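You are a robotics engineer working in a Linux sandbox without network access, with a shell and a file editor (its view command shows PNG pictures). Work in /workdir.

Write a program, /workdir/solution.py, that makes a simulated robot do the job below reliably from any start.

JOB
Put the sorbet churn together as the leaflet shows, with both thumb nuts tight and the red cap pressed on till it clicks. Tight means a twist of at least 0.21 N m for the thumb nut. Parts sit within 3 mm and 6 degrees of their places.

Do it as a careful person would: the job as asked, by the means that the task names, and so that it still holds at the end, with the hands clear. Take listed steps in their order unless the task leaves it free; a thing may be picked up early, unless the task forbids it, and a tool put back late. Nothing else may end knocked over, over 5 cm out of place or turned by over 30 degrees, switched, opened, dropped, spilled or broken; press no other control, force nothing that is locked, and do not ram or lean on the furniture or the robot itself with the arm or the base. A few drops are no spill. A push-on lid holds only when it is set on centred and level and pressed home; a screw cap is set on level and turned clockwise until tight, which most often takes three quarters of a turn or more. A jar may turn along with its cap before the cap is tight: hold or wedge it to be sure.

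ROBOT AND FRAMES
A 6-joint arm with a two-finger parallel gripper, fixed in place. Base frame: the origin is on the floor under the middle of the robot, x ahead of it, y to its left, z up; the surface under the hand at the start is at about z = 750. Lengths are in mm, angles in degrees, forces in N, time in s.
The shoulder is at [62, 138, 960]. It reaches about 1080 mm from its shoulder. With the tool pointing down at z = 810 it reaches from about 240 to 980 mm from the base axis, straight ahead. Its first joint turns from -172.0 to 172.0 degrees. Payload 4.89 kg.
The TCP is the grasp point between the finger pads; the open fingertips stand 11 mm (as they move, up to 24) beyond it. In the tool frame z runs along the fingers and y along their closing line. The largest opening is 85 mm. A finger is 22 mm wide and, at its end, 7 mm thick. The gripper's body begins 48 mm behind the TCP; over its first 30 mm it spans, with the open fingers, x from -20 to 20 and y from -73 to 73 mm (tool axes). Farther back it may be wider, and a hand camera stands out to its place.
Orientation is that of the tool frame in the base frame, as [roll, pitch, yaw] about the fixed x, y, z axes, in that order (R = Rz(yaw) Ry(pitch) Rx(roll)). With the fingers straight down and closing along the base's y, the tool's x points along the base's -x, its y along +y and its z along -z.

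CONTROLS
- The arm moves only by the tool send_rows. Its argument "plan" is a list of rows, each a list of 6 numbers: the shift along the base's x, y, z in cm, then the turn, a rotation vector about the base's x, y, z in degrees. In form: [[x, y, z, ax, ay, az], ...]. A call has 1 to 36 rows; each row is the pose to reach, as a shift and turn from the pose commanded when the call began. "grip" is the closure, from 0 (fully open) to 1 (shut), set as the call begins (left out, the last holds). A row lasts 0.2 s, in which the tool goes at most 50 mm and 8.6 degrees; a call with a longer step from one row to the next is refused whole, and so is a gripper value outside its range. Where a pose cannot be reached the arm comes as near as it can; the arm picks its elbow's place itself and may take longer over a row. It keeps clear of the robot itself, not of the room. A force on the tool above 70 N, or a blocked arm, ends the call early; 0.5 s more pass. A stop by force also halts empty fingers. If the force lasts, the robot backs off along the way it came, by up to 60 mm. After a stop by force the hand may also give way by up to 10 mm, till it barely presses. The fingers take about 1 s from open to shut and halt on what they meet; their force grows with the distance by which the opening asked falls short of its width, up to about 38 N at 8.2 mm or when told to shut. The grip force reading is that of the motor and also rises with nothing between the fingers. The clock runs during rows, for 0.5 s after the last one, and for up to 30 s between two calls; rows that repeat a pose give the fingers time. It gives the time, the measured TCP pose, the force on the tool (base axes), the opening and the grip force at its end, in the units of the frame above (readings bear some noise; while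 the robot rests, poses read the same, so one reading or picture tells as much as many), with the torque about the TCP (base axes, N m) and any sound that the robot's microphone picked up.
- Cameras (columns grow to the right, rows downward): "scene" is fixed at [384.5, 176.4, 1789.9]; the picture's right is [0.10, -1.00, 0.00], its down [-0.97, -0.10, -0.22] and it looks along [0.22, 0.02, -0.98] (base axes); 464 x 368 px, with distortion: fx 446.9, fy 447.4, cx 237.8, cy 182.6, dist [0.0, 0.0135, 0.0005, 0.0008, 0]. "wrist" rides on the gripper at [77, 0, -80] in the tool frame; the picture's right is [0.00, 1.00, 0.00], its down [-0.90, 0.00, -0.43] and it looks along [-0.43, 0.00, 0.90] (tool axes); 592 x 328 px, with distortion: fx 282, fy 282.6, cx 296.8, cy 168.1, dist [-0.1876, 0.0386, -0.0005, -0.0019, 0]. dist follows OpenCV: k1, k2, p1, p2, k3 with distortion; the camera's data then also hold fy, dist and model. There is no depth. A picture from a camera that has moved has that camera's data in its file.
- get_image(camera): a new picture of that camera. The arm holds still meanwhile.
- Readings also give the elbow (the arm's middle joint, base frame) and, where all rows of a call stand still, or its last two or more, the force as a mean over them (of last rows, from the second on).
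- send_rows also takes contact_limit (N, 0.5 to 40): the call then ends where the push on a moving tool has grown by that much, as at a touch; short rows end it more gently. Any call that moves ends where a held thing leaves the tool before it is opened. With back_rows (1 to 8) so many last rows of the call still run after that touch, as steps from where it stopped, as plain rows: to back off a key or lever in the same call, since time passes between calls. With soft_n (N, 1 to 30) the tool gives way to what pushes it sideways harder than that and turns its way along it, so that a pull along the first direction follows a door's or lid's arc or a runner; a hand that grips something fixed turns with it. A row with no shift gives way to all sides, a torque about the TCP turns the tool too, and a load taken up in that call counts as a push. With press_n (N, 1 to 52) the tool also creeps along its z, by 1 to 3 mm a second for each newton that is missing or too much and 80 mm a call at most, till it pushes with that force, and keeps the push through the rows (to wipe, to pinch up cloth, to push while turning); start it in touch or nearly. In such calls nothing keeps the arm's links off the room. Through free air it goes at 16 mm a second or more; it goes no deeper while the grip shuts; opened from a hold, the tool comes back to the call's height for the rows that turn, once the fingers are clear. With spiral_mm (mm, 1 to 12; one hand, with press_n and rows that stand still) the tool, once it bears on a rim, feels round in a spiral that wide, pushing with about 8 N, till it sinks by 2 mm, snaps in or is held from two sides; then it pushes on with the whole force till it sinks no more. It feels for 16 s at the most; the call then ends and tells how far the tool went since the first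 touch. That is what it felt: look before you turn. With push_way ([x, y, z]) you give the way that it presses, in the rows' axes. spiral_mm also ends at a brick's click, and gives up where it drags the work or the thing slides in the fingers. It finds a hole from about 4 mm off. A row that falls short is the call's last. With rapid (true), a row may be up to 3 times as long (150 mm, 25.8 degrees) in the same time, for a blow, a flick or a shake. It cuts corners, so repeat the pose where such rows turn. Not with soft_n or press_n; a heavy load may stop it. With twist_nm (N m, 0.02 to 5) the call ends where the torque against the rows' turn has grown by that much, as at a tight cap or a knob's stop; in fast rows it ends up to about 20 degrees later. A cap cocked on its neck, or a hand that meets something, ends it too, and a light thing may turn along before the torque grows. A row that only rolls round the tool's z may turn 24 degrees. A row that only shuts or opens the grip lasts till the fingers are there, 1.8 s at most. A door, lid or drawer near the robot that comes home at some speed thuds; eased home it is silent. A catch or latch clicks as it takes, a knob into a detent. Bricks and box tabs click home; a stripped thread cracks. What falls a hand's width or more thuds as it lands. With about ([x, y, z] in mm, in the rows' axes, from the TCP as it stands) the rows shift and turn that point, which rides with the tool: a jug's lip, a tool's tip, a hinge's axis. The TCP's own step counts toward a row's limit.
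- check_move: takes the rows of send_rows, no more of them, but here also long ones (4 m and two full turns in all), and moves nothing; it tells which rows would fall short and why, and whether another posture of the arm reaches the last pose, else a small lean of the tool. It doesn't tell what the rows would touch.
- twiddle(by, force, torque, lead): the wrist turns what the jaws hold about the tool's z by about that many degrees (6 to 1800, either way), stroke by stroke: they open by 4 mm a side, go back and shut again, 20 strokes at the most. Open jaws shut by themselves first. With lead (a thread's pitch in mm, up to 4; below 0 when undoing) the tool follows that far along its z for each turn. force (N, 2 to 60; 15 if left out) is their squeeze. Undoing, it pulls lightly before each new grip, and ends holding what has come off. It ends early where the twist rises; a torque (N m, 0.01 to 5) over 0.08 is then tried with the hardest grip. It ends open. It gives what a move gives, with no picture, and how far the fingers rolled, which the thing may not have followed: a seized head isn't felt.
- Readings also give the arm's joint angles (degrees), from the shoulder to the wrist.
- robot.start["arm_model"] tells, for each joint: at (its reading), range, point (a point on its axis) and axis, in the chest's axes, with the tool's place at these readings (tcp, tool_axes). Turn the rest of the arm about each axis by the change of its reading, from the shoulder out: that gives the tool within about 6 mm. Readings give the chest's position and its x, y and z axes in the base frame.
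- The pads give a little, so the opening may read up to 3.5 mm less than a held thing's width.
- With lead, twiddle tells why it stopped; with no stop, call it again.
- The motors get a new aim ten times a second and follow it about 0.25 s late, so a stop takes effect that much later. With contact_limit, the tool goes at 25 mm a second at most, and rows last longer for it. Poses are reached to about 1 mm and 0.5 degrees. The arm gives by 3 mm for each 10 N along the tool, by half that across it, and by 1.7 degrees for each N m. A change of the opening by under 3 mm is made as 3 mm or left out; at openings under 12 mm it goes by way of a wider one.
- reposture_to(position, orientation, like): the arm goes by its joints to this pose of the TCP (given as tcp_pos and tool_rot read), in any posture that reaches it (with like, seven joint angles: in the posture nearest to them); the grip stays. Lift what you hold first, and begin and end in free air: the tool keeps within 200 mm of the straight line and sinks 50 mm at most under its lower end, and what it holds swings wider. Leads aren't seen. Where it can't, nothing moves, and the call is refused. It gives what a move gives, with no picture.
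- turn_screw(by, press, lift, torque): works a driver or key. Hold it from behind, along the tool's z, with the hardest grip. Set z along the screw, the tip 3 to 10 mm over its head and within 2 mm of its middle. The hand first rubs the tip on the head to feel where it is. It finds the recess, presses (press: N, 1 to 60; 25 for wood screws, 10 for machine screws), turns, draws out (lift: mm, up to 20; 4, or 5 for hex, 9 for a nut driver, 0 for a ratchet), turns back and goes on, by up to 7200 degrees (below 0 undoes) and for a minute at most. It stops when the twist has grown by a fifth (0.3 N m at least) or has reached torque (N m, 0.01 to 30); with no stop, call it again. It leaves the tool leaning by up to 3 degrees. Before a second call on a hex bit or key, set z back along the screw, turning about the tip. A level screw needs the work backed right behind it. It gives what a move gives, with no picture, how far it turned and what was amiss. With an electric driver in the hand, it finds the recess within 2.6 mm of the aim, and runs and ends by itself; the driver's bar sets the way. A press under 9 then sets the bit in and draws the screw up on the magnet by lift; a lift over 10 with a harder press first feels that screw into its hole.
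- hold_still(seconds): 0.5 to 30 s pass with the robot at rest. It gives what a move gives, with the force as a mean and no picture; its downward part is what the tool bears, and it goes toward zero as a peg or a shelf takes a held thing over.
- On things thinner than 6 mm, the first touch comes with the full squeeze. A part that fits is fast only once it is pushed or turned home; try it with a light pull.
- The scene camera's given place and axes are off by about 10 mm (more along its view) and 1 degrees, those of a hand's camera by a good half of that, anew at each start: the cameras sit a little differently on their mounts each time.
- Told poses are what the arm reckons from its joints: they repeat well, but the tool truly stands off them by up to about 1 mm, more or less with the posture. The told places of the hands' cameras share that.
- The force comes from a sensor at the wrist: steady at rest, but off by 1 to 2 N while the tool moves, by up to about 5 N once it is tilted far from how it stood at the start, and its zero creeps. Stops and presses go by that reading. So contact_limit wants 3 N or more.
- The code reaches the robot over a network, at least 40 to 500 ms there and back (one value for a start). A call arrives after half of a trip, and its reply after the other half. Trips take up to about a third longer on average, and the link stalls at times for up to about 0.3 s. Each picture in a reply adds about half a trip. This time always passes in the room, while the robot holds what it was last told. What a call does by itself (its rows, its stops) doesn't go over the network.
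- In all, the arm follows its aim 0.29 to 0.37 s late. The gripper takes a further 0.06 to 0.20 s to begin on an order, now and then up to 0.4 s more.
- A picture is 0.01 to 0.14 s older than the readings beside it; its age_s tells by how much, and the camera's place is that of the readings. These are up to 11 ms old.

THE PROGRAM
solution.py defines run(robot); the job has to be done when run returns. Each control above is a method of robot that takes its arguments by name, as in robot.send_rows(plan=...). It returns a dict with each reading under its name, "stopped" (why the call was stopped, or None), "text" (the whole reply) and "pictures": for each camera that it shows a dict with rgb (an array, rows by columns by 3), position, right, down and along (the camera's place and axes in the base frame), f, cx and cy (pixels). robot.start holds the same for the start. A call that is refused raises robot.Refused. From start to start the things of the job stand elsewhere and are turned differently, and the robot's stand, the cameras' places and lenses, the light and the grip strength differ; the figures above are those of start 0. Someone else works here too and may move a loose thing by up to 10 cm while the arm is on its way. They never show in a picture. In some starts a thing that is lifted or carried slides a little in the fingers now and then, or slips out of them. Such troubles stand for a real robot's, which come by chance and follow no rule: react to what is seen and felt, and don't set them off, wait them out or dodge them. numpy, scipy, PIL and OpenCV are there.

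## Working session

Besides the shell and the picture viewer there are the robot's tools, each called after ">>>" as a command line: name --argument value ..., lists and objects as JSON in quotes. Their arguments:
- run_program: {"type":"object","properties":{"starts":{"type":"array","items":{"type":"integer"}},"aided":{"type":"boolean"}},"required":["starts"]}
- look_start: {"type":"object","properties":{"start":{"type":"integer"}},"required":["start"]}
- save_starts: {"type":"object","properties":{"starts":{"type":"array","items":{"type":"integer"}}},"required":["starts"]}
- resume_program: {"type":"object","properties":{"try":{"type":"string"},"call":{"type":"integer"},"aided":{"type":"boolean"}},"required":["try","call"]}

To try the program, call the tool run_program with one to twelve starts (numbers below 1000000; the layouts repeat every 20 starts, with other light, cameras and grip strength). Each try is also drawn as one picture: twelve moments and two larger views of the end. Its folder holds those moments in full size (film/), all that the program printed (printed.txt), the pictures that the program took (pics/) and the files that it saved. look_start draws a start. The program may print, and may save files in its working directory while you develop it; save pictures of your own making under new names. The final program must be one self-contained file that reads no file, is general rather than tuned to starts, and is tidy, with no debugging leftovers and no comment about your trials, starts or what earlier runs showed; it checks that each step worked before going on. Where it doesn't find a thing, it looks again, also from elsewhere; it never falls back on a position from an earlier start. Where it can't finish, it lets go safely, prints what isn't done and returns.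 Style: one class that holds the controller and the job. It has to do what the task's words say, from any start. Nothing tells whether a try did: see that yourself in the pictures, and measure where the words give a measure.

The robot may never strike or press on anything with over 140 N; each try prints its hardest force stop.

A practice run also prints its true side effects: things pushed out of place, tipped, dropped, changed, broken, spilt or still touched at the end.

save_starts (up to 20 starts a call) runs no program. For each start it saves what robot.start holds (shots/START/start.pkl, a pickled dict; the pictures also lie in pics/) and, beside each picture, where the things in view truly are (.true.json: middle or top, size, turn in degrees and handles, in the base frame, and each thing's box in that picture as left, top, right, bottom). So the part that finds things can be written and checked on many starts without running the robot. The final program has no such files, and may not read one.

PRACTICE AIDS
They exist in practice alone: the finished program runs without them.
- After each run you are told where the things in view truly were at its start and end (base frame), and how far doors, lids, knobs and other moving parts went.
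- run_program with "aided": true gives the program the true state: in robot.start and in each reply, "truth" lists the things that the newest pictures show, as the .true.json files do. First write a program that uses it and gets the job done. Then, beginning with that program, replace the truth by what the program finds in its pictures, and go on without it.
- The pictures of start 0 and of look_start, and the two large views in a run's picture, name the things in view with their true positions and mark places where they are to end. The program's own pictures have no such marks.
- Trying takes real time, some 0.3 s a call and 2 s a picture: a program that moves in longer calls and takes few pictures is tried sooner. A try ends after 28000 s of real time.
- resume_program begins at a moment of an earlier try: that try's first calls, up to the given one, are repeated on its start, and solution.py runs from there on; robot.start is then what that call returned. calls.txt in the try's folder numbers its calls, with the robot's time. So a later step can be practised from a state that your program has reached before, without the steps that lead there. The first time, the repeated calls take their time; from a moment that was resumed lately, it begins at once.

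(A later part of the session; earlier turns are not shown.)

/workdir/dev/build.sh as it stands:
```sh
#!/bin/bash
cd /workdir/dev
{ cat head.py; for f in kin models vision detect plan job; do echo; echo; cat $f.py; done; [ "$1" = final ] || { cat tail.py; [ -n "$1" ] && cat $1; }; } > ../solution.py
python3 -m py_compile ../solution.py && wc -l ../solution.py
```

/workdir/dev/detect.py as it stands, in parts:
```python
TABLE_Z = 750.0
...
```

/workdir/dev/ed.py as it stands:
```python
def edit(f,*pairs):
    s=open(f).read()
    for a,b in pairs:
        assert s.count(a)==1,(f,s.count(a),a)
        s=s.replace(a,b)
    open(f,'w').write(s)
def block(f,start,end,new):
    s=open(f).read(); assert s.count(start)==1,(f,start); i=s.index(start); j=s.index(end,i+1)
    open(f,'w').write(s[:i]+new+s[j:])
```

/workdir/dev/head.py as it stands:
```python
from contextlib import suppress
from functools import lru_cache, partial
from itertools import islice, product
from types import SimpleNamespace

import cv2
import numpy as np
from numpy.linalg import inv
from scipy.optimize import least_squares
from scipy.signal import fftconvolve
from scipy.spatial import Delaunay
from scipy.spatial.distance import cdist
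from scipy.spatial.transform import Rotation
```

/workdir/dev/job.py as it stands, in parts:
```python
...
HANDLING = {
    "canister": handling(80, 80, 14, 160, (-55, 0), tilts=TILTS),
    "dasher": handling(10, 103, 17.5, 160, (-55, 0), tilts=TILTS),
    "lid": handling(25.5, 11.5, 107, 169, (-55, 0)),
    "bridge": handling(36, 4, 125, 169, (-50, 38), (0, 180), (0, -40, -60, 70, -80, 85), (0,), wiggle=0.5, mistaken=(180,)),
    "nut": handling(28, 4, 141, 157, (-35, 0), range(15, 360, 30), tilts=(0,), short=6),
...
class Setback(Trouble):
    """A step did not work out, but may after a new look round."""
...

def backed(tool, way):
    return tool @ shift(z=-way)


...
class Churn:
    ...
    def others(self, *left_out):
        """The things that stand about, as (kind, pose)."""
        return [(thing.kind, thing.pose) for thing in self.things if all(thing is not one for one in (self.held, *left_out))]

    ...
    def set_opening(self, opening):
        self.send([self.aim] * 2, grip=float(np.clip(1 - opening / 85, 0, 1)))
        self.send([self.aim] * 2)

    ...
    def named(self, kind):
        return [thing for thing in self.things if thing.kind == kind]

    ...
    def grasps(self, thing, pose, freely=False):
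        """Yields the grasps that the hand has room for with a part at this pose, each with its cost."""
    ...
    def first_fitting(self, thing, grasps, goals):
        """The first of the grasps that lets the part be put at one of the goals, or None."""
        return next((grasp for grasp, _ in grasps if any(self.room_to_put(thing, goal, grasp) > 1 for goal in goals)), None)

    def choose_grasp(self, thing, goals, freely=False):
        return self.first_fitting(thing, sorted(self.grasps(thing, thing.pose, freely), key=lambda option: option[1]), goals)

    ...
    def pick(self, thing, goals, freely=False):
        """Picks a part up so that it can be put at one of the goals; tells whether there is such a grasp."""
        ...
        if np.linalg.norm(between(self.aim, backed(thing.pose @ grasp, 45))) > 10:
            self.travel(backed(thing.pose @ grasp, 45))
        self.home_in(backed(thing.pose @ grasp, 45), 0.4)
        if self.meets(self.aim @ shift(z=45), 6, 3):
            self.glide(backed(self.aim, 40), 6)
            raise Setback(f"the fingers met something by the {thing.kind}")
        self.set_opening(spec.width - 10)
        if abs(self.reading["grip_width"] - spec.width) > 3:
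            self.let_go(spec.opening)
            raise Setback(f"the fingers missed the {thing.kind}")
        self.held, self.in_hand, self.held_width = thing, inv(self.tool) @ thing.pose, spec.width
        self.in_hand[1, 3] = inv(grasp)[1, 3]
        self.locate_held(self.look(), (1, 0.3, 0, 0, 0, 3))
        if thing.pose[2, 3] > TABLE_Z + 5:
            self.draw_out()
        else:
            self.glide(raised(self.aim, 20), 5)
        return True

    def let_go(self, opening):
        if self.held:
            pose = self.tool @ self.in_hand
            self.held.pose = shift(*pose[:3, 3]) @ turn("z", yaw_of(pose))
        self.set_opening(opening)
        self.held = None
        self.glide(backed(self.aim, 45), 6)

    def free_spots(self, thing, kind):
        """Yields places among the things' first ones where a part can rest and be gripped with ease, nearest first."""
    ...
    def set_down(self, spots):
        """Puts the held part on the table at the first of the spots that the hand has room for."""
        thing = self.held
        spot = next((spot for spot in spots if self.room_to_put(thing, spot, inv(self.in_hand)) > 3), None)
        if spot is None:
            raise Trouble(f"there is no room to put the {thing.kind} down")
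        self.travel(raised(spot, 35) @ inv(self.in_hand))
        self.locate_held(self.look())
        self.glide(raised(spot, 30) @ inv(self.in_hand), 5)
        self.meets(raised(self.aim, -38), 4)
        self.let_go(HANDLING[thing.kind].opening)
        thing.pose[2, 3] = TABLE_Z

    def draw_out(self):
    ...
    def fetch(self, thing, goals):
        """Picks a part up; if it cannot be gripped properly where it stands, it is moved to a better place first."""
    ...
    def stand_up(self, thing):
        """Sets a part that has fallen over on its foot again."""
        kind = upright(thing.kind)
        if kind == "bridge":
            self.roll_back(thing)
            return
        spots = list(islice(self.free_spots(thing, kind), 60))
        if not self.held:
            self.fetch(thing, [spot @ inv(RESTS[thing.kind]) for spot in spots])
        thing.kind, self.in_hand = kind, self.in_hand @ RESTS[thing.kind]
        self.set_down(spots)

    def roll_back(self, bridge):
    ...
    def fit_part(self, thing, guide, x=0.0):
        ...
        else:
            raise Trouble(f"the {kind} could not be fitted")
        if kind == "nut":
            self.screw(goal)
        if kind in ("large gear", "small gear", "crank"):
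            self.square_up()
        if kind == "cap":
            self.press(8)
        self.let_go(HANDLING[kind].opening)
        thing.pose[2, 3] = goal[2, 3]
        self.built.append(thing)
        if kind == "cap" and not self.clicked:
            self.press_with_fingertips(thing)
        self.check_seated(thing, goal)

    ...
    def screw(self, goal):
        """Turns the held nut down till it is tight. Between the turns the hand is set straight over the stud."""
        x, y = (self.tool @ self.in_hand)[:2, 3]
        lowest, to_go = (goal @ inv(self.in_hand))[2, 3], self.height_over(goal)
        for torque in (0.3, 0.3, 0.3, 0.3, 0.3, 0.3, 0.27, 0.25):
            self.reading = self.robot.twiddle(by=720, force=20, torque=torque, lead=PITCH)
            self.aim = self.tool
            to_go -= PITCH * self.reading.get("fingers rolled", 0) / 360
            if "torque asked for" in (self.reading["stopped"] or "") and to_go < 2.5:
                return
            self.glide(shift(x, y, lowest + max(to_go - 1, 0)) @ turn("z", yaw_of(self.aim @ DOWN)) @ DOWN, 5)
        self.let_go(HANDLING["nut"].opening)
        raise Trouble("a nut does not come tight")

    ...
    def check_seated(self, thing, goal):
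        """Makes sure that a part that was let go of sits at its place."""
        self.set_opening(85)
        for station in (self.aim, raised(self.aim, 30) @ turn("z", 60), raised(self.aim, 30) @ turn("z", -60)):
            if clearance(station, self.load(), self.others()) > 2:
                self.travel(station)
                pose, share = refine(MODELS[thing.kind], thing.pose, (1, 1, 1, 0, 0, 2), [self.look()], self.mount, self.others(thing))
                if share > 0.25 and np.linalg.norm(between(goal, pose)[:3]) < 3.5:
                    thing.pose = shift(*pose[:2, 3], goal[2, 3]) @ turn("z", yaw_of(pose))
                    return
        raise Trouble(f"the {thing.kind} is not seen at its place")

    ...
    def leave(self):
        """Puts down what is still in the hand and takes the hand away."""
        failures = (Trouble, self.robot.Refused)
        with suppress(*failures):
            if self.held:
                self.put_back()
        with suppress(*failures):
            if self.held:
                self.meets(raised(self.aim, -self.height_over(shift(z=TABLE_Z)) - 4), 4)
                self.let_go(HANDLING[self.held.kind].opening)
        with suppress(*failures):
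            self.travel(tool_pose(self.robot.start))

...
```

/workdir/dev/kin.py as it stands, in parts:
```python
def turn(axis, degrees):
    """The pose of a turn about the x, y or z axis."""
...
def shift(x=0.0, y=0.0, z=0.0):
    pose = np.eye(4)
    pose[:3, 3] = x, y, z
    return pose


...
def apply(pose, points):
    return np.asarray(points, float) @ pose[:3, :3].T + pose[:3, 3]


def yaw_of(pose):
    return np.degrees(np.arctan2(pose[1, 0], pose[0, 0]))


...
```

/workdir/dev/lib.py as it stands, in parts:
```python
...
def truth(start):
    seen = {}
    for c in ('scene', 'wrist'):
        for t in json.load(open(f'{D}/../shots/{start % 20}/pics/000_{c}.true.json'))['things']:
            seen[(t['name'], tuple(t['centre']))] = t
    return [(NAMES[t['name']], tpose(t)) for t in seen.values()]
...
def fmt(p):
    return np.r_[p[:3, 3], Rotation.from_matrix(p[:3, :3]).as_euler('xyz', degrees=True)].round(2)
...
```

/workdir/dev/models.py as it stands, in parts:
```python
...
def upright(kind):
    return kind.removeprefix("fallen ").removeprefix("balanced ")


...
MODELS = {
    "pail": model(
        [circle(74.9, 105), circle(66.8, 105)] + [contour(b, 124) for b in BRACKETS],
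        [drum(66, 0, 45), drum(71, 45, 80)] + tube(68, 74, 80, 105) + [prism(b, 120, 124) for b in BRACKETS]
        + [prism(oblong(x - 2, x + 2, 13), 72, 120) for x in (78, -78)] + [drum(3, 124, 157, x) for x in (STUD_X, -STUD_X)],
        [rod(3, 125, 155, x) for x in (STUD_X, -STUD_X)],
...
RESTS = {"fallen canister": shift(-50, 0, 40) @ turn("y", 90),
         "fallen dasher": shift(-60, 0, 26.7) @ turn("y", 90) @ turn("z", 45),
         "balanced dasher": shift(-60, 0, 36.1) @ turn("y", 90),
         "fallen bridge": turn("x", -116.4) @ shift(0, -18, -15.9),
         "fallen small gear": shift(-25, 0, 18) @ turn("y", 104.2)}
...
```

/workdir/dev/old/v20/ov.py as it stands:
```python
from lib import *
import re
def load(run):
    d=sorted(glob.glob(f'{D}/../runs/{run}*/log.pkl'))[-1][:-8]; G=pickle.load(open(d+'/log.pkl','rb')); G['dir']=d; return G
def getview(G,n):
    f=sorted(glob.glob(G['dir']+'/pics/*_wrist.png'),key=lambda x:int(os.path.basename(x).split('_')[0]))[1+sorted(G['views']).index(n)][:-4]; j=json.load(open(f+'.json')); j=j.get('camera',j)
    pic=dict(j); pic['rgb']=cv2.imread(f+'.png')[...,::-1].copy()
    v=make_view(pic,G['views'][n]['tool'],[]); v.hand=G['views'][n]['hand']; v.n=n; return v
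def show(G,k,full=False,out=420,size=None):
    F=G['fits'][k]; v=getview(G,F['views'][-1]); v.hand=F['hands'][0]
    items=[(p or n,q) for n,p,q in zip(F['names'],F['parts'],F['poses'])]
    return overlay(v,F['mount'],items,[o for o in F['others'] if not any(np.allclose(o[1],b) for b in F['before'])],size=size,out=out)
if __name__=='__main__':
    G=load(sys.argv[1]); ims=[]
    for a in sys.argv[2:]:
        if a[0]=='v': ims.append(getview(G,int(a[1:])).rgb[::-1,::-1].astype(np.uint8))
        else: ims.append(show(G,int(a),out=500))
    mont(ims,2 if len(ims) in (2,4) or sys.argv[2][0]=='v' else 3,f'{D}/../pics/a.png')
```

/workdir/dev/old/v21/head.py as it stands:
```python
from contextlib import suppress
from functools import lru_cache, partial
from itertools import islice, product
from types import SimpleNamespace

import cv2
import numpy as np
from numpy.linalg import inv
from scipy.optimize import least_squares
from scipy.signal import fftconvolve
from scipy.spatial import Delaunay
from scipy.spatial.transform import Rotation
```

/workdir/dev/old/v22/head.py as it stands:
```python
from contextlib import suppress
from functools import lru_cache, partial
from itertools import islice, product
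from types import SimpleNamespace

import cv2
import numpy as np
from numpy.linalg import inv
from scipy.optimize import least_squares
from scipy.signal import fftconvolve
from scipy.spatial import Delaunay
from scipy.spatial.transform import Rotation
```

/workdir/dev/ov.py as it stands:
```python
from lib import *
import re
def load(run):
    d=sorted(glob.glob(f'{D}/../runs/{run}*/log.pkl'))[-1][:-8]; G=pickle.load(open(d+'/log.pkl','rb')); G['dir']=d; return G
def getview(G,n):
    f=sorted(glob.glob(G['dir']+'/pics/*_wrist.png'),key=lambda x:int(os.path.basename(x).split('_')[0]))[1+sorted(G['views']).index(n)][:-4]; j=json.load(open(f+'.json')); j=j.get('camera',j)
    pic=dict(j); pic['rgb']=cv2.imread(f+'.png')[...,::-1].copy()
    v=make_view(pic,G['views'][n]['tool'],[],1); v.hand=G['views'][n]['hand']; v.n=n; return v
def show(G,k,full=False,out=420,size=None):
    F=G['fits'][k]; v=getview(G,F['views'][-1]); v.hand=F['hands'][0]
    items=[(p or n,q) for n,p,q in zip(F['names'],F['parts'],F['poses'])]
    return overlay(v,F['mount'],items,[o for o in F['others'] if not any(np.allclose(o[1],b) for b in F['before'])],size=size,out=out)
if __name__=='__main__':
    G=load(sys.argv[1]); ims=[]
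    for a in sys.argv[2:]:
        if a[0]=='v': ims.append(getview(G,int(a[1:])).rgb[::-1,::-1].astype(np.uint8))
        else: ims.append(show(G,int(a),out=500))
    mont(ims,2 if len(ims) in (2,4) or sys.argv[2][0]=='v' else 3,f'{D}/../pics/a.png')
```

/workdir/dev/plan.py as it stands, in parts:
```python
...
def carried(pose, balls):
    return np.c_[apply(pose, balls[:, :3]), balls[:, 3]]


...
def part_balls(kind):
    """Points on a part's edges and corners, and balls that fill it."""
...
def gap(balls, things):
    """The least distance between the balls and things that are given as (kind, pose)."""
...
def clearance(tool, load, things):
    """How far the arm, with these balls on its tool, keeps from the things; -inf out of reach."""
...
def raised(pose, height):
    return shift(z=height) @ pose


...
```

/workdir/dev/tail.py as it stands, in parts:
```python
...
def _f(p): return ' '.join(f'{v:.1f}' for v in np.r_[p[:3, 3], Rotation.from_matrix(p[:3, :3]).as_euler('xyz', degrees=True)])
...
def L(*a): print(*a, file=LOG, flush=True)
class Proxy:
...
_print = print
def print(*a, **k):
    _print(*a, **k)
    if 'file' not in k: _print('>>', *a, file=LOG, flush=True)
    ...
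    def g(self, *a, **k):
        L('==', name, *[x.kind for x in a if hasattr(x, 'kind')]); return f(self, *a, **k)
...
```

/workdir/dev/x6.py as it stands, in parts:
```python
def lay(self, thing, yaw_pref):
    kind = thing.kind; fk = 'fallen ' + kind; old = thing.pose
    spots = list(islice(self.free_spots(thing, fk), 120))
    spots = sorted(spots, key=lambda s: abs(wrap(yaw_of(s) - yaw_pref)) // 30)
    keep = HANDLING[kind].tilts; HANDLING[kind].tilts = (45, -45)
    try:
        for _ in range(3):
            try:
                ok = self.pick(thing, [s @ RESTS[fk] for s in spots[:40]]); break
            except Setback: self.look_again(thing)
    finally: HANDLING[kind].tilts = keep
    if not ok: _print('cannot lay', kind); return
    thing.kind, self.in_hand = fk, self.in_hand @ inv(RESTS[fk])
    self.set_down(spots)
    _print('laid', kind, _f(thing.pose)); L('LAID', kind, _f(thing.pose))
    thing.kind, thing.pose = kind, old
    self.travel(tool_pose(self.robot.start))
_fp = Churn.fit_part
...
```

View /workdir/runs/037_start89/film.png

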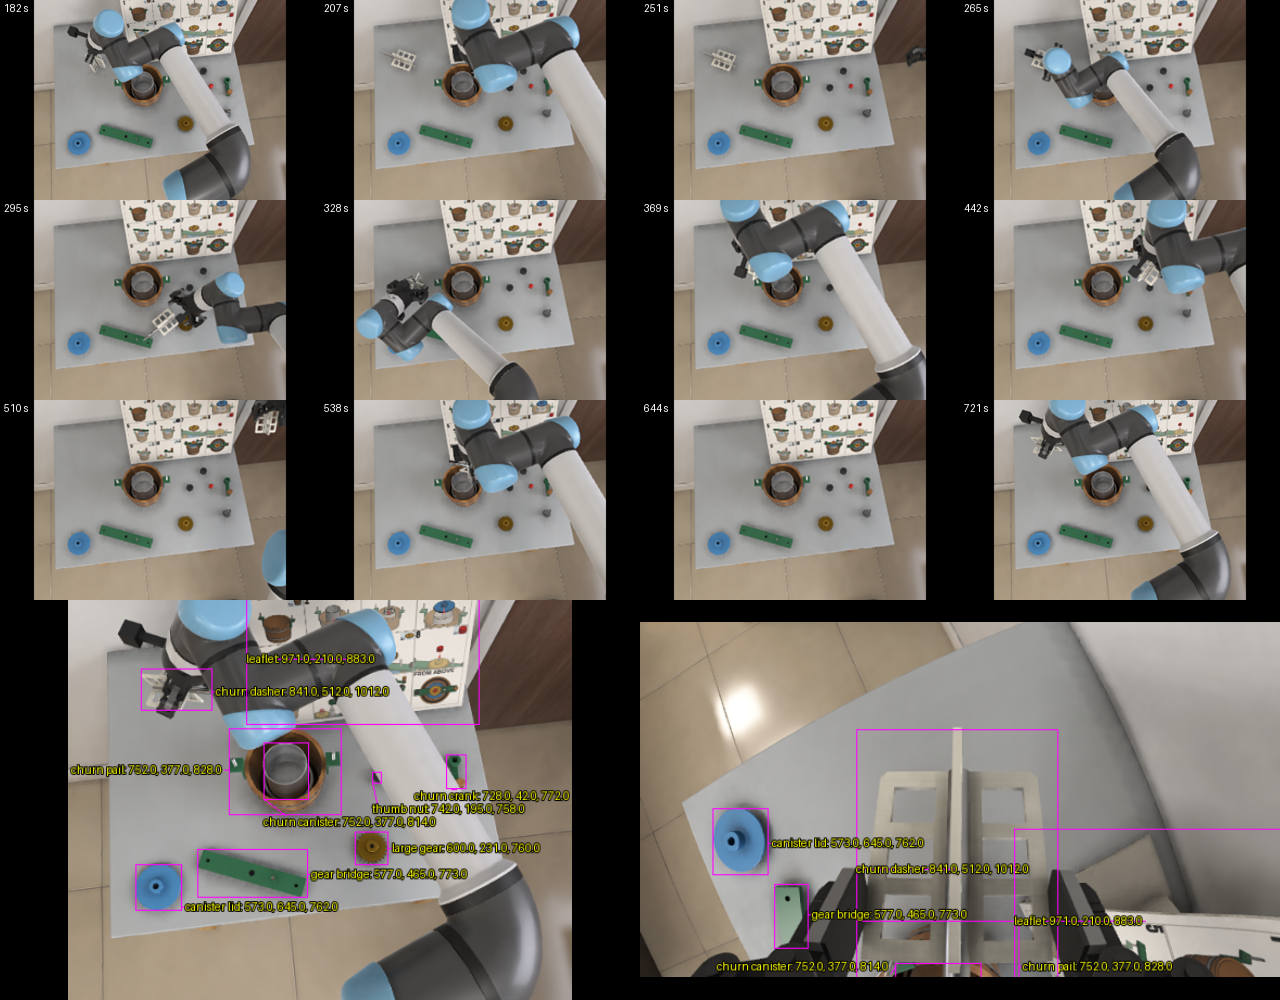

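```bash
cd /workdir/dev; cat > e.py <<'E'
from ed import *
edit('job.py',
('''        spots = list(islice(self.free_spots(thing, kind), 60))
        if not self.held:
            self.fetch(thing, [spot @ inv(RESTS[thing.kind]) for spot in spots])
        thing.kind, self.in_hand = kind, self.in_hand @ RESTS[thing.kind]
        self.set_down(spots)
''','''        spots = [spot @ inv(RESTS[thing.kind]) for spot in islice(self.free_spots(thing, kind), 60)]
        if not self.held:
            self.fetch(thing, spots)
        self.set_down(spots)
        thing.kind, thing.pose = kind, thing.pose @ RESTS[thing.kind]
'''),
('''        self.let_go(HANDLING[thing.kind].opening)
        thing.pose[2, 3] = TABLE_Z
''','''        self.let_go(thing)
        thing.pose = spot
'''),
('''    def let_go(self, opening):
        if self.held:
            pose = self.tool @ self.in_hand
            self.held.pose = shift(*pose[:3, 3]) @ turn("z", yaw_of(pose))
        self.set_opening(opening)
        self.held = None
''','''    def let_go(self, thing):
        self.held = None
        self.set_opening(HANDLING[thing.kind].opening)
'''),
('''            self.let_go(spec.opening)
            raise Setback(f"the fingers missed''','''            self.let_go(thing)
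            raise Setback(f"the fingers missed'''),
('''        self.let_go(HANDLING[kind].opening)
        thing.pose[2, 3] = goal[2, 3]
''','''        thing.pose = levelled(self.tool @ self.in_hand, goal[2, 3])
        self.let_go(thing)
'''),
('''        self.let_go(HANDLING["nut"].opening)
''','''        self.let_go(self.held)
'''),
('self.let_go(HANDLING[self.held.kind].opening)','self.let_go(self.held)'),
('thing.pose = shift(*pose[:2, 3], goal[2, 3]) @ turn("z", yaw_of(pose))','thing.pose = levelled(pose, goal[2, 3])'),
('''def backed(tool, way):''','''def levelled(pose, height):
    return shift(*pose[:2, 3], height) @ turn("z", yaw_of(pose))


def backed(tool, way):'''))
E
python3 e.py; ./build.sh x7.py
```

```text
1591 ../solution.py
```

>>> resume_program --try "031_start89" --call 76

```text
start 89: the program ran to its end; ended at 424 s after 100 calls; force stops 0; side effects: none; picture: runs/038_start89/film.png
truly, at the start (base frame, mm): churn pail middle [752.0, 377.0, 828.0], turned -93.0 degrees; churn canister middle [768.0, 543.0, 800.0], turned 92.0 degrees; churn dasher middle [878.0, 552.0, 825.0], turned 64.0 degrees; canister lid middle [573.0, 645.0, 762.0], turned 57.0 degrees; gear bridge middle [577.0, 465.0, 773.0], turned -113.0 degrees; large gear middle [600.0, 231.0, 760.0], turned -78.0 degrees; small gear middle [621.0, 66.0, 778.0], turned 145.0 degrees; churn crank middle [728.0, 42.0, 772.0], turned 175.0 degrees; thumb nut middle [806.0, 129.0, 758.0], turned -100.0 degrees; thumb nut middle [742.0, 195.0, 758.0], turned -26.0 degrees; shaft cap middle [739.0, 108.0, 757.0], turned 28.0 degrees
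truly, at the end (base frame, mm): churn pail middle [752.0, 377.0, 828.0], turned -93.0 degrees; churn canister middle [752.0, 377.0, 814.0], turned 59.0 degrees; churn dasher middle [752.0, 378.0, 843.0], turned -3.0 degrees; canister lid middle [573.0, 645.0, 762.0], turned 57.0 degrees; gear bridge middle [577.0, 465.0, 773.0], turned -113.0 degrees; large gear middle [600.0, 231.0, 760.0], turned -78.0 degrees; churn crank middle [728.0, 42.0, 772.0], turned 175.0 degrees; thumb nut middle [742.0, 195.0, 758.0], turned -26.0 degrees; leaflet middle [971.0, 210.0, 883.0], turned -90.0 degrees
Not done: test over. Not fitted: bridge, lid, large gear, crank, cap, nut, nut, small gear.
```

```bash
cd /workdir/dev; python3 - <<'E'
s=open('x6.py').read()
s=s.replace("    thing.kind, thing.pose = kind, old\n","""    spec = HANDLING[fk]; global clean_grasps; _cg = clean_grasps
    rng = np.random.default_rng(int(abs(yaw_pref) * 1000))
    clean_grasps = lambda k, freely: [(g, rng.uniform(0, 100)) for g, c in _cg(k, True) if abs(g[2, 1]) > (0.5 if kind == 'canister' else 0.2)]
    try:
        spots = list(islice(self.free_spots(thing, fk), 40))[10:]
        if self.pick(thing, spots, True): L('ROLLED', _f(inv(self.in_hand))); self.set_down(spots); _print('rolled ok')
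    except Setback as e: _print('rolled', e)
    finally: clean_grasps = _cg
    thing.kind, thing.pose = kind, old
""")
open('x8.py','w').write(s)
E
./build.sh x8.py
```

```text
1608 ../solution.py
```

>>> run_program --starts '[1,2,3,5,6]'

```text
start 1: the program ran to its end; ended at 780 s after 302 calls; force stops 0; side effects: none; picture: runs/039_start1/film.png
truly, at the start (base frame, mm): churn pail middle [673.0, 206.0, 828.0], turned -88.0 degrees; churn canister middle [597.0, 510.0, 800.0], turned -11.0 degrees; churn dasher middle [805.0, 491.0, 825.0], turned -148.0 degrees; canister lid middle [583.0, 384.0, 762.0], turned -66.0 degrees; gear bridge middle [532.0, 169.0, 773.0], turned -76.0 degrees; large gear middle [710.0, -66.0, 760.0], turned 20.0 degrees; small gear middle [531.0, -124.0, 778.0], turned -18.0 degrees; churn crank middle [622.0, -6.0, 772.0], turned -67.0 degrees; thumb nut middle [594.0, -80.0, 758.0], turned 102.0 degrees; thumb nut middle [513.0, -13.0, 758.0], turned 169.0 degrees; shaft cap middle [484.0, -84.0, 757.0], turned -177.0 degrees
truly, at the end (base frame, mm): churn pail middle [673.0, 206.0, 828.0], turned -88.0 degrees; churn canister middle [673.0, 205.0, 814.0], turned 101.0 degrees; churn dasher middle [674.0, 205.0, 843.0], turned -88.0 degrees; canister lid middle [583.0, 384.0, 762.0], turned -66.0 degrees; gear bridge middle [532.0, 169.0, 773.0], turned -76.0 degrees; large gear middle [710.0, -66.0, 760.0], turned 20.0 degrees; small gear middle [531.0, -124.0, 778.0], turned -18.0 degrees; churn crank middle [622.0, -6.0, 772.0], turned -67.0 degrees; thumb nut middle [594.0, -80.0, 758.0], turned 102.0 degrees; thumb nut middle [513.0, -13.0, 758.0], turned 169.0 degrees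; shaft cap middle [484.0, -84.0, 757.0], turned -177.0 degrees
laid canister 675.0 450.0 750.0 0.0 0.0 -150.0
rolled the fallen canister is not where it was
Trying again: the canister is not where it was.
laid dasher 625.0 475.0 750.0 0.0 0.0 -57.8
rolled ok
Trying again: the dasher is not where it was.
Not done: test over. Not fitted: bridge, lid, large gear, crank, cap, nut, nut, small gear.

start 2: the program ran to its end; ended at 510 s after 189 calls; force stops 0; side effects: none; picture: runs/039_start2/film.png
truly, at the start (base frame, mm): churn pail middle [767.0, 278.0, 828.0], turned -90.0 degrees; churn canister middle [779.0, 437.0, 800.0], turned 175.0 degrees; churn dasher middle [907.0, 502.0, 825.0], turned 65.0 degrees; canister lid middle [629.0, 497.0, 762.0], turned -101.0 degrees; gear bridge middle [652.0, 289.0, 773.0], turned -89.0 degrees; large gear middle [709.0, 46.0, 760.0], turned -68.0 degrees; small gear middle [883.0, 363.0, 778.0], turned -36.0 degrees; churn crank middle [600.0, 42.0, 772.0], turned -51.0 degrees; thumb nut middle [595.0, 153.0, 758.0], turned -51.0 degrees; thumb nut middle [684.0, -65.0, 758.0], turned -82.0 degrees; shaft cap middle [802.0, -1.0, 757.0], turned -61.0 degrees
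truly, at the end (base frame, mm): churn pail middle [767.0, 278.0, 828.0], turned -90.0 degrees; churn canister middle [768.0, 279.0, 814.0], turned 7.0 degrees; churn dasher middle [907.0, 502.0, 825.0], turned 65.0 degrees; canister lid middle [629.0, 497.0, 762.0], turned -101.0 degrees; gear bridge middle [652.0, 289.0, 773.0], turned -89.0 degrees; large gear middle [709.0, 46.0, 760.0], turned -68.0 degrees; small gear middle [883.0, 363.0, 778.0], turned -36.0 degrees; churn crank middle [600.0, 42.0, 772.0], turned -51.0 degrees; thumb nut middle [595.0, 153.0, 758.0], turned -51.0 degrees; thumb nut middle [684.0, -65.0, 758.0], turned -82.0 degrees; shaft cap middle [802.0, -1.0, 757.0], turned -61.0 degrees
laid canister 800.0 100.0 750.0 0.0 0.0 -90.0
rolled ok
Trying again: the canister is not where it was.
Not done: there is no room to put the fallen dasher down. Not fitted: bridge, lid, large gear, crank, cap, fallen dasher, nut, nut, small gear.

start 3: the program ran to its end; ended at 438 s after 160 calls; force stops 0; side effects: none; picture: runs/039_start3/film.png
truly, at the start (base frame, mm): churn pail middle [681.0, 290.0, 828.0], turned -176.0 degrees; churn canister middle [816.0, 518.0, 800.0], turned 178.0 degrees; churn dasher middle [663.0, 551.0, 825.0], turned -122.0 degrees; canister lid middle [545.0, 508.0, 762.0], turned 163.0 degrees; gear bridge middle [514.0, 293.0, 773.0], turned -84.0 degrees; large gear middle [746.0, 137.0, 760.0], turned -86.0 degrees; small gear middle [592.0, 14.0, 778.0], turned 120.0 degrees; churn crank middle [650.0, 144.0, 772.0], turned 127.0 degrees; thumb nut middle [534.0, 75.0, 758.0], turned 177.0 degrees; thumb nut middle [658.0, 23.0, 758.0], turned -91.0 degrees; shaft cap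 middle [483.0, 32.0, 757.0], turned 117.0 degrees; leaflet middle [915.0, 185.0, 883.0], turned -87.0 degrees
truly, at the end (base frame, mm): churn pail middle [681.0, 290.0, 828.0], turned -176.0 degrees; churn canister middle [681.0, 289.0, 814.0], turned 104.0 degrees; churn dasher middle [663.0, 551.0, 825.0], turned -122.0 degrees; canister lid middle [545.0, 508.0, 762.0], turned 163.0 degrees; gear bridge middle [514.0, 293.0, 773.0], turned -84.0 degrees; large gear middle [746.0, 137.0, 760.0], turned -86.0 degrees; small gear middle [592.0, 14.0, 778.0], turned 120.0 degrees; churn crank middle [650.0, 144.0, 772.0], turned 127.0 degrees; thumb nut middle [534.0, 75.0, 758.0], turned 177.0 degrees; thumb nut middle [658.0, 23.0, 758.0], turned -91.0 degrees; shaft cap middle [483.0, 32.0, 757.0], turned 117.0 degrees; leaflet middle [915.0, 185.0, 883.0], turned -87.0 degrees
laid canister 600.0 425.0 750.0 0.0 0.0 -150.0
Trying again: the canister is not where it was.
Not done: there is no room to put the fallen dasher down. Not fitted: bridge, lid, large gear, crank, cap, fallen dasher, nut, nut, small gear.

start 5: the program ran to its end; ended at 450 s after 183 calls; force stops 0; side effects: none; picture: runs/039_start5/film.png
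truly, at the start (base frame, mm): churn pail middle [625.0, 310.0, 828.0], turned -90.0 degrees; churn canister middle [624.0, 499.0, 800.0], turned -78.0 degrees; churn dasher middle [769.0, 633.0, 825.0], turned 61.0 degrees; canister lid middle [490.0, 595.0, 762.0], turned 19.0 degrees; gear bridge middle [489.0, 366.0, 773.0], turned -79.0 degrees; large gear middle [479.0, 97.0, 760.0], turned -167.0 degrees; small gear middle [658.0, 149.0, 778.0], turned -5.0 degrees; churn crank middle [690.0, 50.0, 772.0], turned -89.0 degrees; thumb nut middle [571.0, 119.0, 758.0], turned 159.0 degrees; thumb nut middle [488.0, 186.0, 758.0], turned -104.0 degrees; shaft cap middle [579.0, 65.0, 757.0], turned 72.0 degrees; leaflet middle [852.0, 162.0, 883.0], turned -87.0 degrees
truly, at the end (base frame, mm): churn pail middle [625.0, 310.0, 828.0], turned -90.0 degrees; churn canister middle [625.0, 309.0, 814.0], turned -99.0 degrees; churn dasher middle [772.0, 636.0, 825.0], turned 65.0 degrees; canister lid middle [490.0, 595.0, 762.0], turned 19.0 degrees; gear bridge middle [489.0, 366.0, 773.0], turned -79.0 degrees; large gear middle [479.0, 97.0, 760.0], turned -167.0 degrees; small gear middle [658.0, 149.0, 778.0], turned -5.0 degrees; churn crank middle [690.0, 50.0, 772.0], turned -89.0 degrees; thumb nut middle [571.0, 119.0, 758.0], turned 159.0 degrees; thumb nut middle [488.0, 186.0, 758.0], turned -104.0 degrees; shaft cap middle [579.0, 65.0, 757.0], turned 72.0 degrees; leaflet middle [852.0, 162.0, 883.0], turned -87.0 degrees
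laid canister 625.0 500.0 750.0 0.0 0.0 120.0
rolled the fallen canister is not where it was
Trying again: the canister is not where it was.
Not done: there is no room to put the fallen dasher down. Not fitted: bridge, lid, large gear, crank, cap, fallen dasher, nut, nut, small gear.

start 6: the program ran to its end; ended at 730 s after 252 calls; force stops 0; side effects: none; picture: runs/039_start6/film.png
truly, at the start (base frame, mm): churn pail middle [703.0, 380.0, 828.0], turned -91.0 degrees; churn canister middle [747.0, 568.0, 800.0], turned -105.0 degrees; churn dasher middle [723.0, 687.0, 825.0], turned 81.0 degrees; canister lid middle [633.0, 578.0, 762.0], turned 91.0 degrees; gear bridge middle [574.0, 294.0, 773.0], turned -96.0 degrees; large gear middle [567.0, 79.0, 760.0], turned -64.0 degrees; small gear middle [837.0, 470.0, 778.0], turned 97.0 degrees; churn crank middle [738.0, 73.0, 772.0], turned -5.0 degrees; thumb nut middle [834.0, 115.0, 758.0], turned -43.0 degrees; thumb nut middle [646.0, 106.0, 758.0], turned 121.0 degrees; shaft cap middle [817.0, 326.0, 757.0], turned 6.0 degrees
truly, at the end (base frame, mm): churn pail middle [703.0, 380.0, 828.0], turned -91.0 degrees; churn canister middle [702.0, 380.0, 814.0], turned -147.0 degrees; churn dasher middle [723.0, 687.0, 825.0], turned 81.0 degrees; canister lid middle [633.0, 578.0, 762.0], turned 91.0 degrees; gear bridge middle [574.0, 294.0, 773.0], turned -96.0 degrees; large gear middle [567.0, 79.0, 760.0], turned -64.0 degrees; small gear middle [837.0, 470.0, 778.0], turned 97.0 degrees; churn crank middle [738.0, 73.0, 772.0], turned -5.0 degrees; thumb nut middle [834.0, 115.0, 758.0], turned -43.0 degrees; thumb nut middle [646.0, 106.0, 758.0],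 turned 121.0 degrees; shaft cap middle [827.0, 348.0, 757.0], turned 7.0 degrees
laid canister 775.0 225.0 750.0 0.0 0.0 -150.0
rolled ok
Trying again: the canister is not where it was.
Trying again: the canister is not where it was.
Trying again: the canister has slid in the fingers.
Not done: there is no room to put the fallen dasher down. Not fitted: bridge, lid, large gear, crank, cap, fallen dasher, nut, nut, small gear.
```

```bash
cd /workdir/dev; for s in 1 5; do grep -E "^(==|>>|fit[0-9]+ (fallen|whole)|HEIGHT|LAID|ROLLED|SLID)" ../runs/039_start$s/log.txt | grep -A4 'LAID canister' | cut -c1-130; done; echo; grep -E "^(==|>>|fit[0-9]+ (fallen|whole|canister)|HEIGHT|LAID|ROLLED|SLID)" ../runs/039_start6/log.txt | grep -B22 -A3 'SLID inf' | cut -c1-130 | head -60
```

```text
LAID canister 675.0 450.0 750.0 0.0 0.0 -150.0
== pick fallen canister
fit112 fallen canister v[57] 674.7 449.7 750.0 0.0 0.0 -144.5 d=-0.3,-0.3,0.0,0.0,0.0,0.1 s=0.02
== fit_part canister pail
== pick canister
LAID canister 625.0 500.0 750.0 0.0 0.0 120.0
== pick fallen canister
fit112 fallen canister v[58] 625.0 500.0 750.0 0.0 0.0 119.8 d=0.0,-0.0,0.0,0.0,0.0,-0.2 s=0.03
== fit_part canister pail
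== pick canister
```

```bash
cd /workdir/dev; cat > t41.py <<'E'
from lib import *
for s in range(20):
    T=truth(s); c=Churn.__new__(Churn); c.held=None
    c.work_area=Delaunay(np.vstack([apply(p,MODELS[k].solids[0].corners)[:,:2] for k,p in T if k!='leaflet']))
    c.things=[SimpleNamespace(kind=k,pose=p) for k,p in T if k not in('canister','leaflet')]
    if not c.named('dasher'): continue
    th=c.named('dasher')[0]; t=time.time()
    print(s,[len(list(islice(c.free_spots(th,k),80))) for k in ('dasher','fallen dasher','fallen canister')],round(time.time()-t),end='; ')
E
python3 t41.py
```

```text
0 [80, 60, 51] 9; 1 [80, 57, 51] 7; 2 [80, 22, 13] 7; 3 [80, 45, 28] 8; 4 [80, 80, 80] 9; 5 [80, 80, 80] 3; 6 [80, 77, 70] 7; 7 [80, 21, 8] 6; 8 [80, 29, 24] 7; 9 [80, 33, 20] 8; 10 [80, 30, 9] 6; 11 [80, 47, 41] 7; 12 [80, 61, 52] 8; 13 [80, 8, 3] 6; 14 [80, 21, 10] 7; 15 [80, 9, 8] 8; 16 [80, 80, 43] 10; 17 [80, 80, 80] 2; 18 [80, 80, 79] 7; 19 [80, 62, 57] 8; 
```

```bash
cd /workdir/dev; cat > layouts.py <<'E'
from ov import *
out={}
for d in sorted(glob.glob(f'{D}/../runs/0[23]*/log.pkl')):
    s=int(d.split('start')[1].split('/')[0])%20
    G=pickle.load(open(d,'rb'))
    for F in G['fits']:
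        if len(F['others'])==11 and F['names']==['canister'] and all(abs(p[2,3]-750)<1 for k,p in F['others']) and all(k==upright(k) for k,p in F['others']):
            out.setdefault(s,list(F['others'])+[('canister',F['poses'][0])]); break
print(sorted(out)); pickle.dump(out,open('layouts.pkl','wb'))
E
python3 layouts.py; cat > t42.py <<'E'
from lib import *
LAY=pickle.load(open('layouts.pkl','rb')); kind=sys.argv[1]; lk='fallen '+kind; rng=np.random.default_rng(1); R=[]
for s,T in sorted(LAY.items()):
    for i in range(7):
        c=Churn.__new__(Churn); c.held=None
        c.work_area=Delaunay(np.vstack([apply(p,MODELS[k].solids[0].corners)[:,:2] for k,p in T]))
        c.things=[SimpleNamespace(kind=k,pose=p) for k,p in T if not(kind=='dasher' and k=='canister')]
        th=c.named(kind)[0]; p0=th.pose[:2,3].copy(); d=c.named('pail')[0].pose[:2,3]-p0; th.kind=lk
        th.pose=shift(*p0+d/np.linalg.norm(d)*rng.uniform(0,50),750)@turn('z',rng.uniform(0,360))@shift(85)
        if gap(carried(th.pose,part_balls(lk)),c.others(th))<0: continue
        goals=[sp@inv(RESTS[lk]) for sp in islice(c.free_spots(th,kind),60)]
        if c.choose_grasp(th,goals) is not None: r='direct'
        else:
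            free=list(islice(c.free_spots(th,lk),80)); spots=[sp for sp in free if c.first_fitting(th,c.grasps(th,sp),goals) is not None]
            r='moved' if c.choose_grasp(th,spots,True) is not None else 'nograsp' if next(c.grasps(th,th.pose,True),None) is None else 'nospot'
            if r!='moved': print(s,r,len(free),len(spots),fmt(th.pose)[[0,1,5]].round(),flush=True)
        R.append(r)
print(kind,{r:R.count(r) for r in set(R)})
E
(OMP_NUM_THREADS=1 python3 t42.py canister > o1.txt 2>&1 &) ; (OMP_NUM_THREADS=1 python3 t42.py dasher > o2.txt 2>&1 &)
grep -E "^(==|>>|fit[0-9]+ (fallen|whole|canister)|HEIGHT|LAID|ROLLED|SLID)" ../runs/039_start6/log.txt | grep -B16 'has slid' | cut -c1-130; for s in 1 5; do grep -E "^MOUTH" ../runs/039_start$s/log.txt | head -2; done
```

```text
[0, 1, 2, 3, 4, 5, 6, 7, 8, 9, 10, 11, 12, 13, 14, 15, 16, 17, 18, 19]
fit187 canister v[153] 822.3 241.1 750.0 0.0 0.0 0.0 d=-0.1,-0.2,0.0,0.0,0.0,0.0 s=0.81
fit188 canister v[153] 822.3 241.1 750.0 0.0 0.0 0.0 d=-0.0,-0.0,0.0,0.0,0.0,0.0 s=0.81
fit189 canister v[155] 822.8 241.3 750.0 0.0 0.0 0.0 d=-0.5,0.2,0.0,0.0,0.0,0.0 s=0.82
fit190 canister v[153, 155] 822.6 241.2 750.0 0.0 0.0 0.0 d=-0.2,-0.1,0.0,0.0,0.0,0.0 s=0.82
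fit191 whole v[160] 822.8 241.2 843.5 0.0 -0.0 -59.9 d=0.1,0.1,0.0,0.0,0.0,0.0 s=0.66
fit192 whole v[160] 822.7 241.3 843.0 0.0 0.2 -59.9 d=-0.0,0.2,0.3,0.2,0.1,0.0 s=0.73
== bring pail
fit193 whole v[165] 664.9 380.2 1023.4 -0.0 0.1 179.2 d=-0.0,-0.0,-0.1,0.0,0.0,0.0 s=0.15
fit194 whole v[165] 666.6 380.2 1021.1 -0.0 -22.7 179.3 d=0.1,0.0,0.1,0.0,0.3,0.0 s=0.36
SLID 22.9 canister 17.2 -29.8 5.0 -19.9 -11.2 2.0
== draw_out
== set_down
fit195 whole v[169] 799.7 247.7 879.7 0.0 0.1 -89.9 d=0.0,-0.0,0.1,0.0,-0.0,0.0 s=0.20
fit196 whole v[169] 799.7 246.9 880.3 0.0 15.7 -89.9 d=0.0,-0.0,-0.0,0.6,-0.0,-0.0 s=0.70
SLID 15.6 canister -12.3 21.3 4.9 13.6 7.8 0.9
== let_go canister
>> Trying again: the canister has slid in the fingers.
MOUTH 649.5 465.4 750.0 0.0 0.0 40.0
MOUTH 647.7 464.3 750.0 0.0 0.0 40.2
MOUTH 717.0 582.7 750.0 0.0 0.0 121.2
MOUTH 718.7 581.6 750.0 0.0 0.0 121.3
```

```bash
cd /workdir/dev; for i in $(seq 56); do pgrep -f t42.py >/dev/null || break; sleep 10; done; cat o1.txt o2.txt
```

```text
7 nograsp 4 4 [979. 550.  71.]
7 nograsp 7 6 [941. 536.  88.]
7 nograsp 8 6 [1036.  519.   26.]
```

```bash
cd /workdir/dev; for i in $(seq 57); do pgrep -f t42.py >/dev/null || break; sleep 10; done; cat o1.txt o2.txt
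```

```text
7 nograsp 4 4 [979. 550.  71.]
7 nograsp 7 6 [941. 536.  88.]
7 nograsp 8 6 [1036.  519.   26.]
18 nospot 0 0 [ 836.  472. -113.]
18 nospot 0 0 [811. 619. 139.]
18 nograsp 2 0 [951. 611.  29.]
18 nograsp 0 0 [956. 567.   8.]
18 nograsp 1 1 [941. 564.  22.]
canister {'moved': 62, 'nograsp': 6, 'direct': 12, 'nospot': 2}
dasher {'moved': 86, 'direct': 37}
```

```bash
cd /workdir/dev; cat > e.py <<'E'
from ed import *
block('job.py','''        for x, y in sorted(grid, key''','    def set_down','''        for margin, (x, y) in product((16, 7), sorted(grid, key=lambda spot: np.linalg.norm(spot - thing.pose[:2, 3]))):
            for yaw in sorted(range(-150, 181, 30), key=abs):
                spot = shift(x, y, TABLE_Z) @ turn("z", yaw_of(thing.pose) + yaw)
                if (self.work_area.find_simplex(apply(spot, balls[:, :3])[:, :2]).min() >= 0
                        and all(gap(carried(raised(spot, height), balls), others) > margin for height in (0, 40, 80, 120))
                        and any(clearance(spot @ grasp @ turn("z", half), hand, others) > margin - 4 for half in (0, 180))):
                    yield spot

''')
E
python3 e.py; ./build.sh
```

```text
1571 ../solution.py
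```

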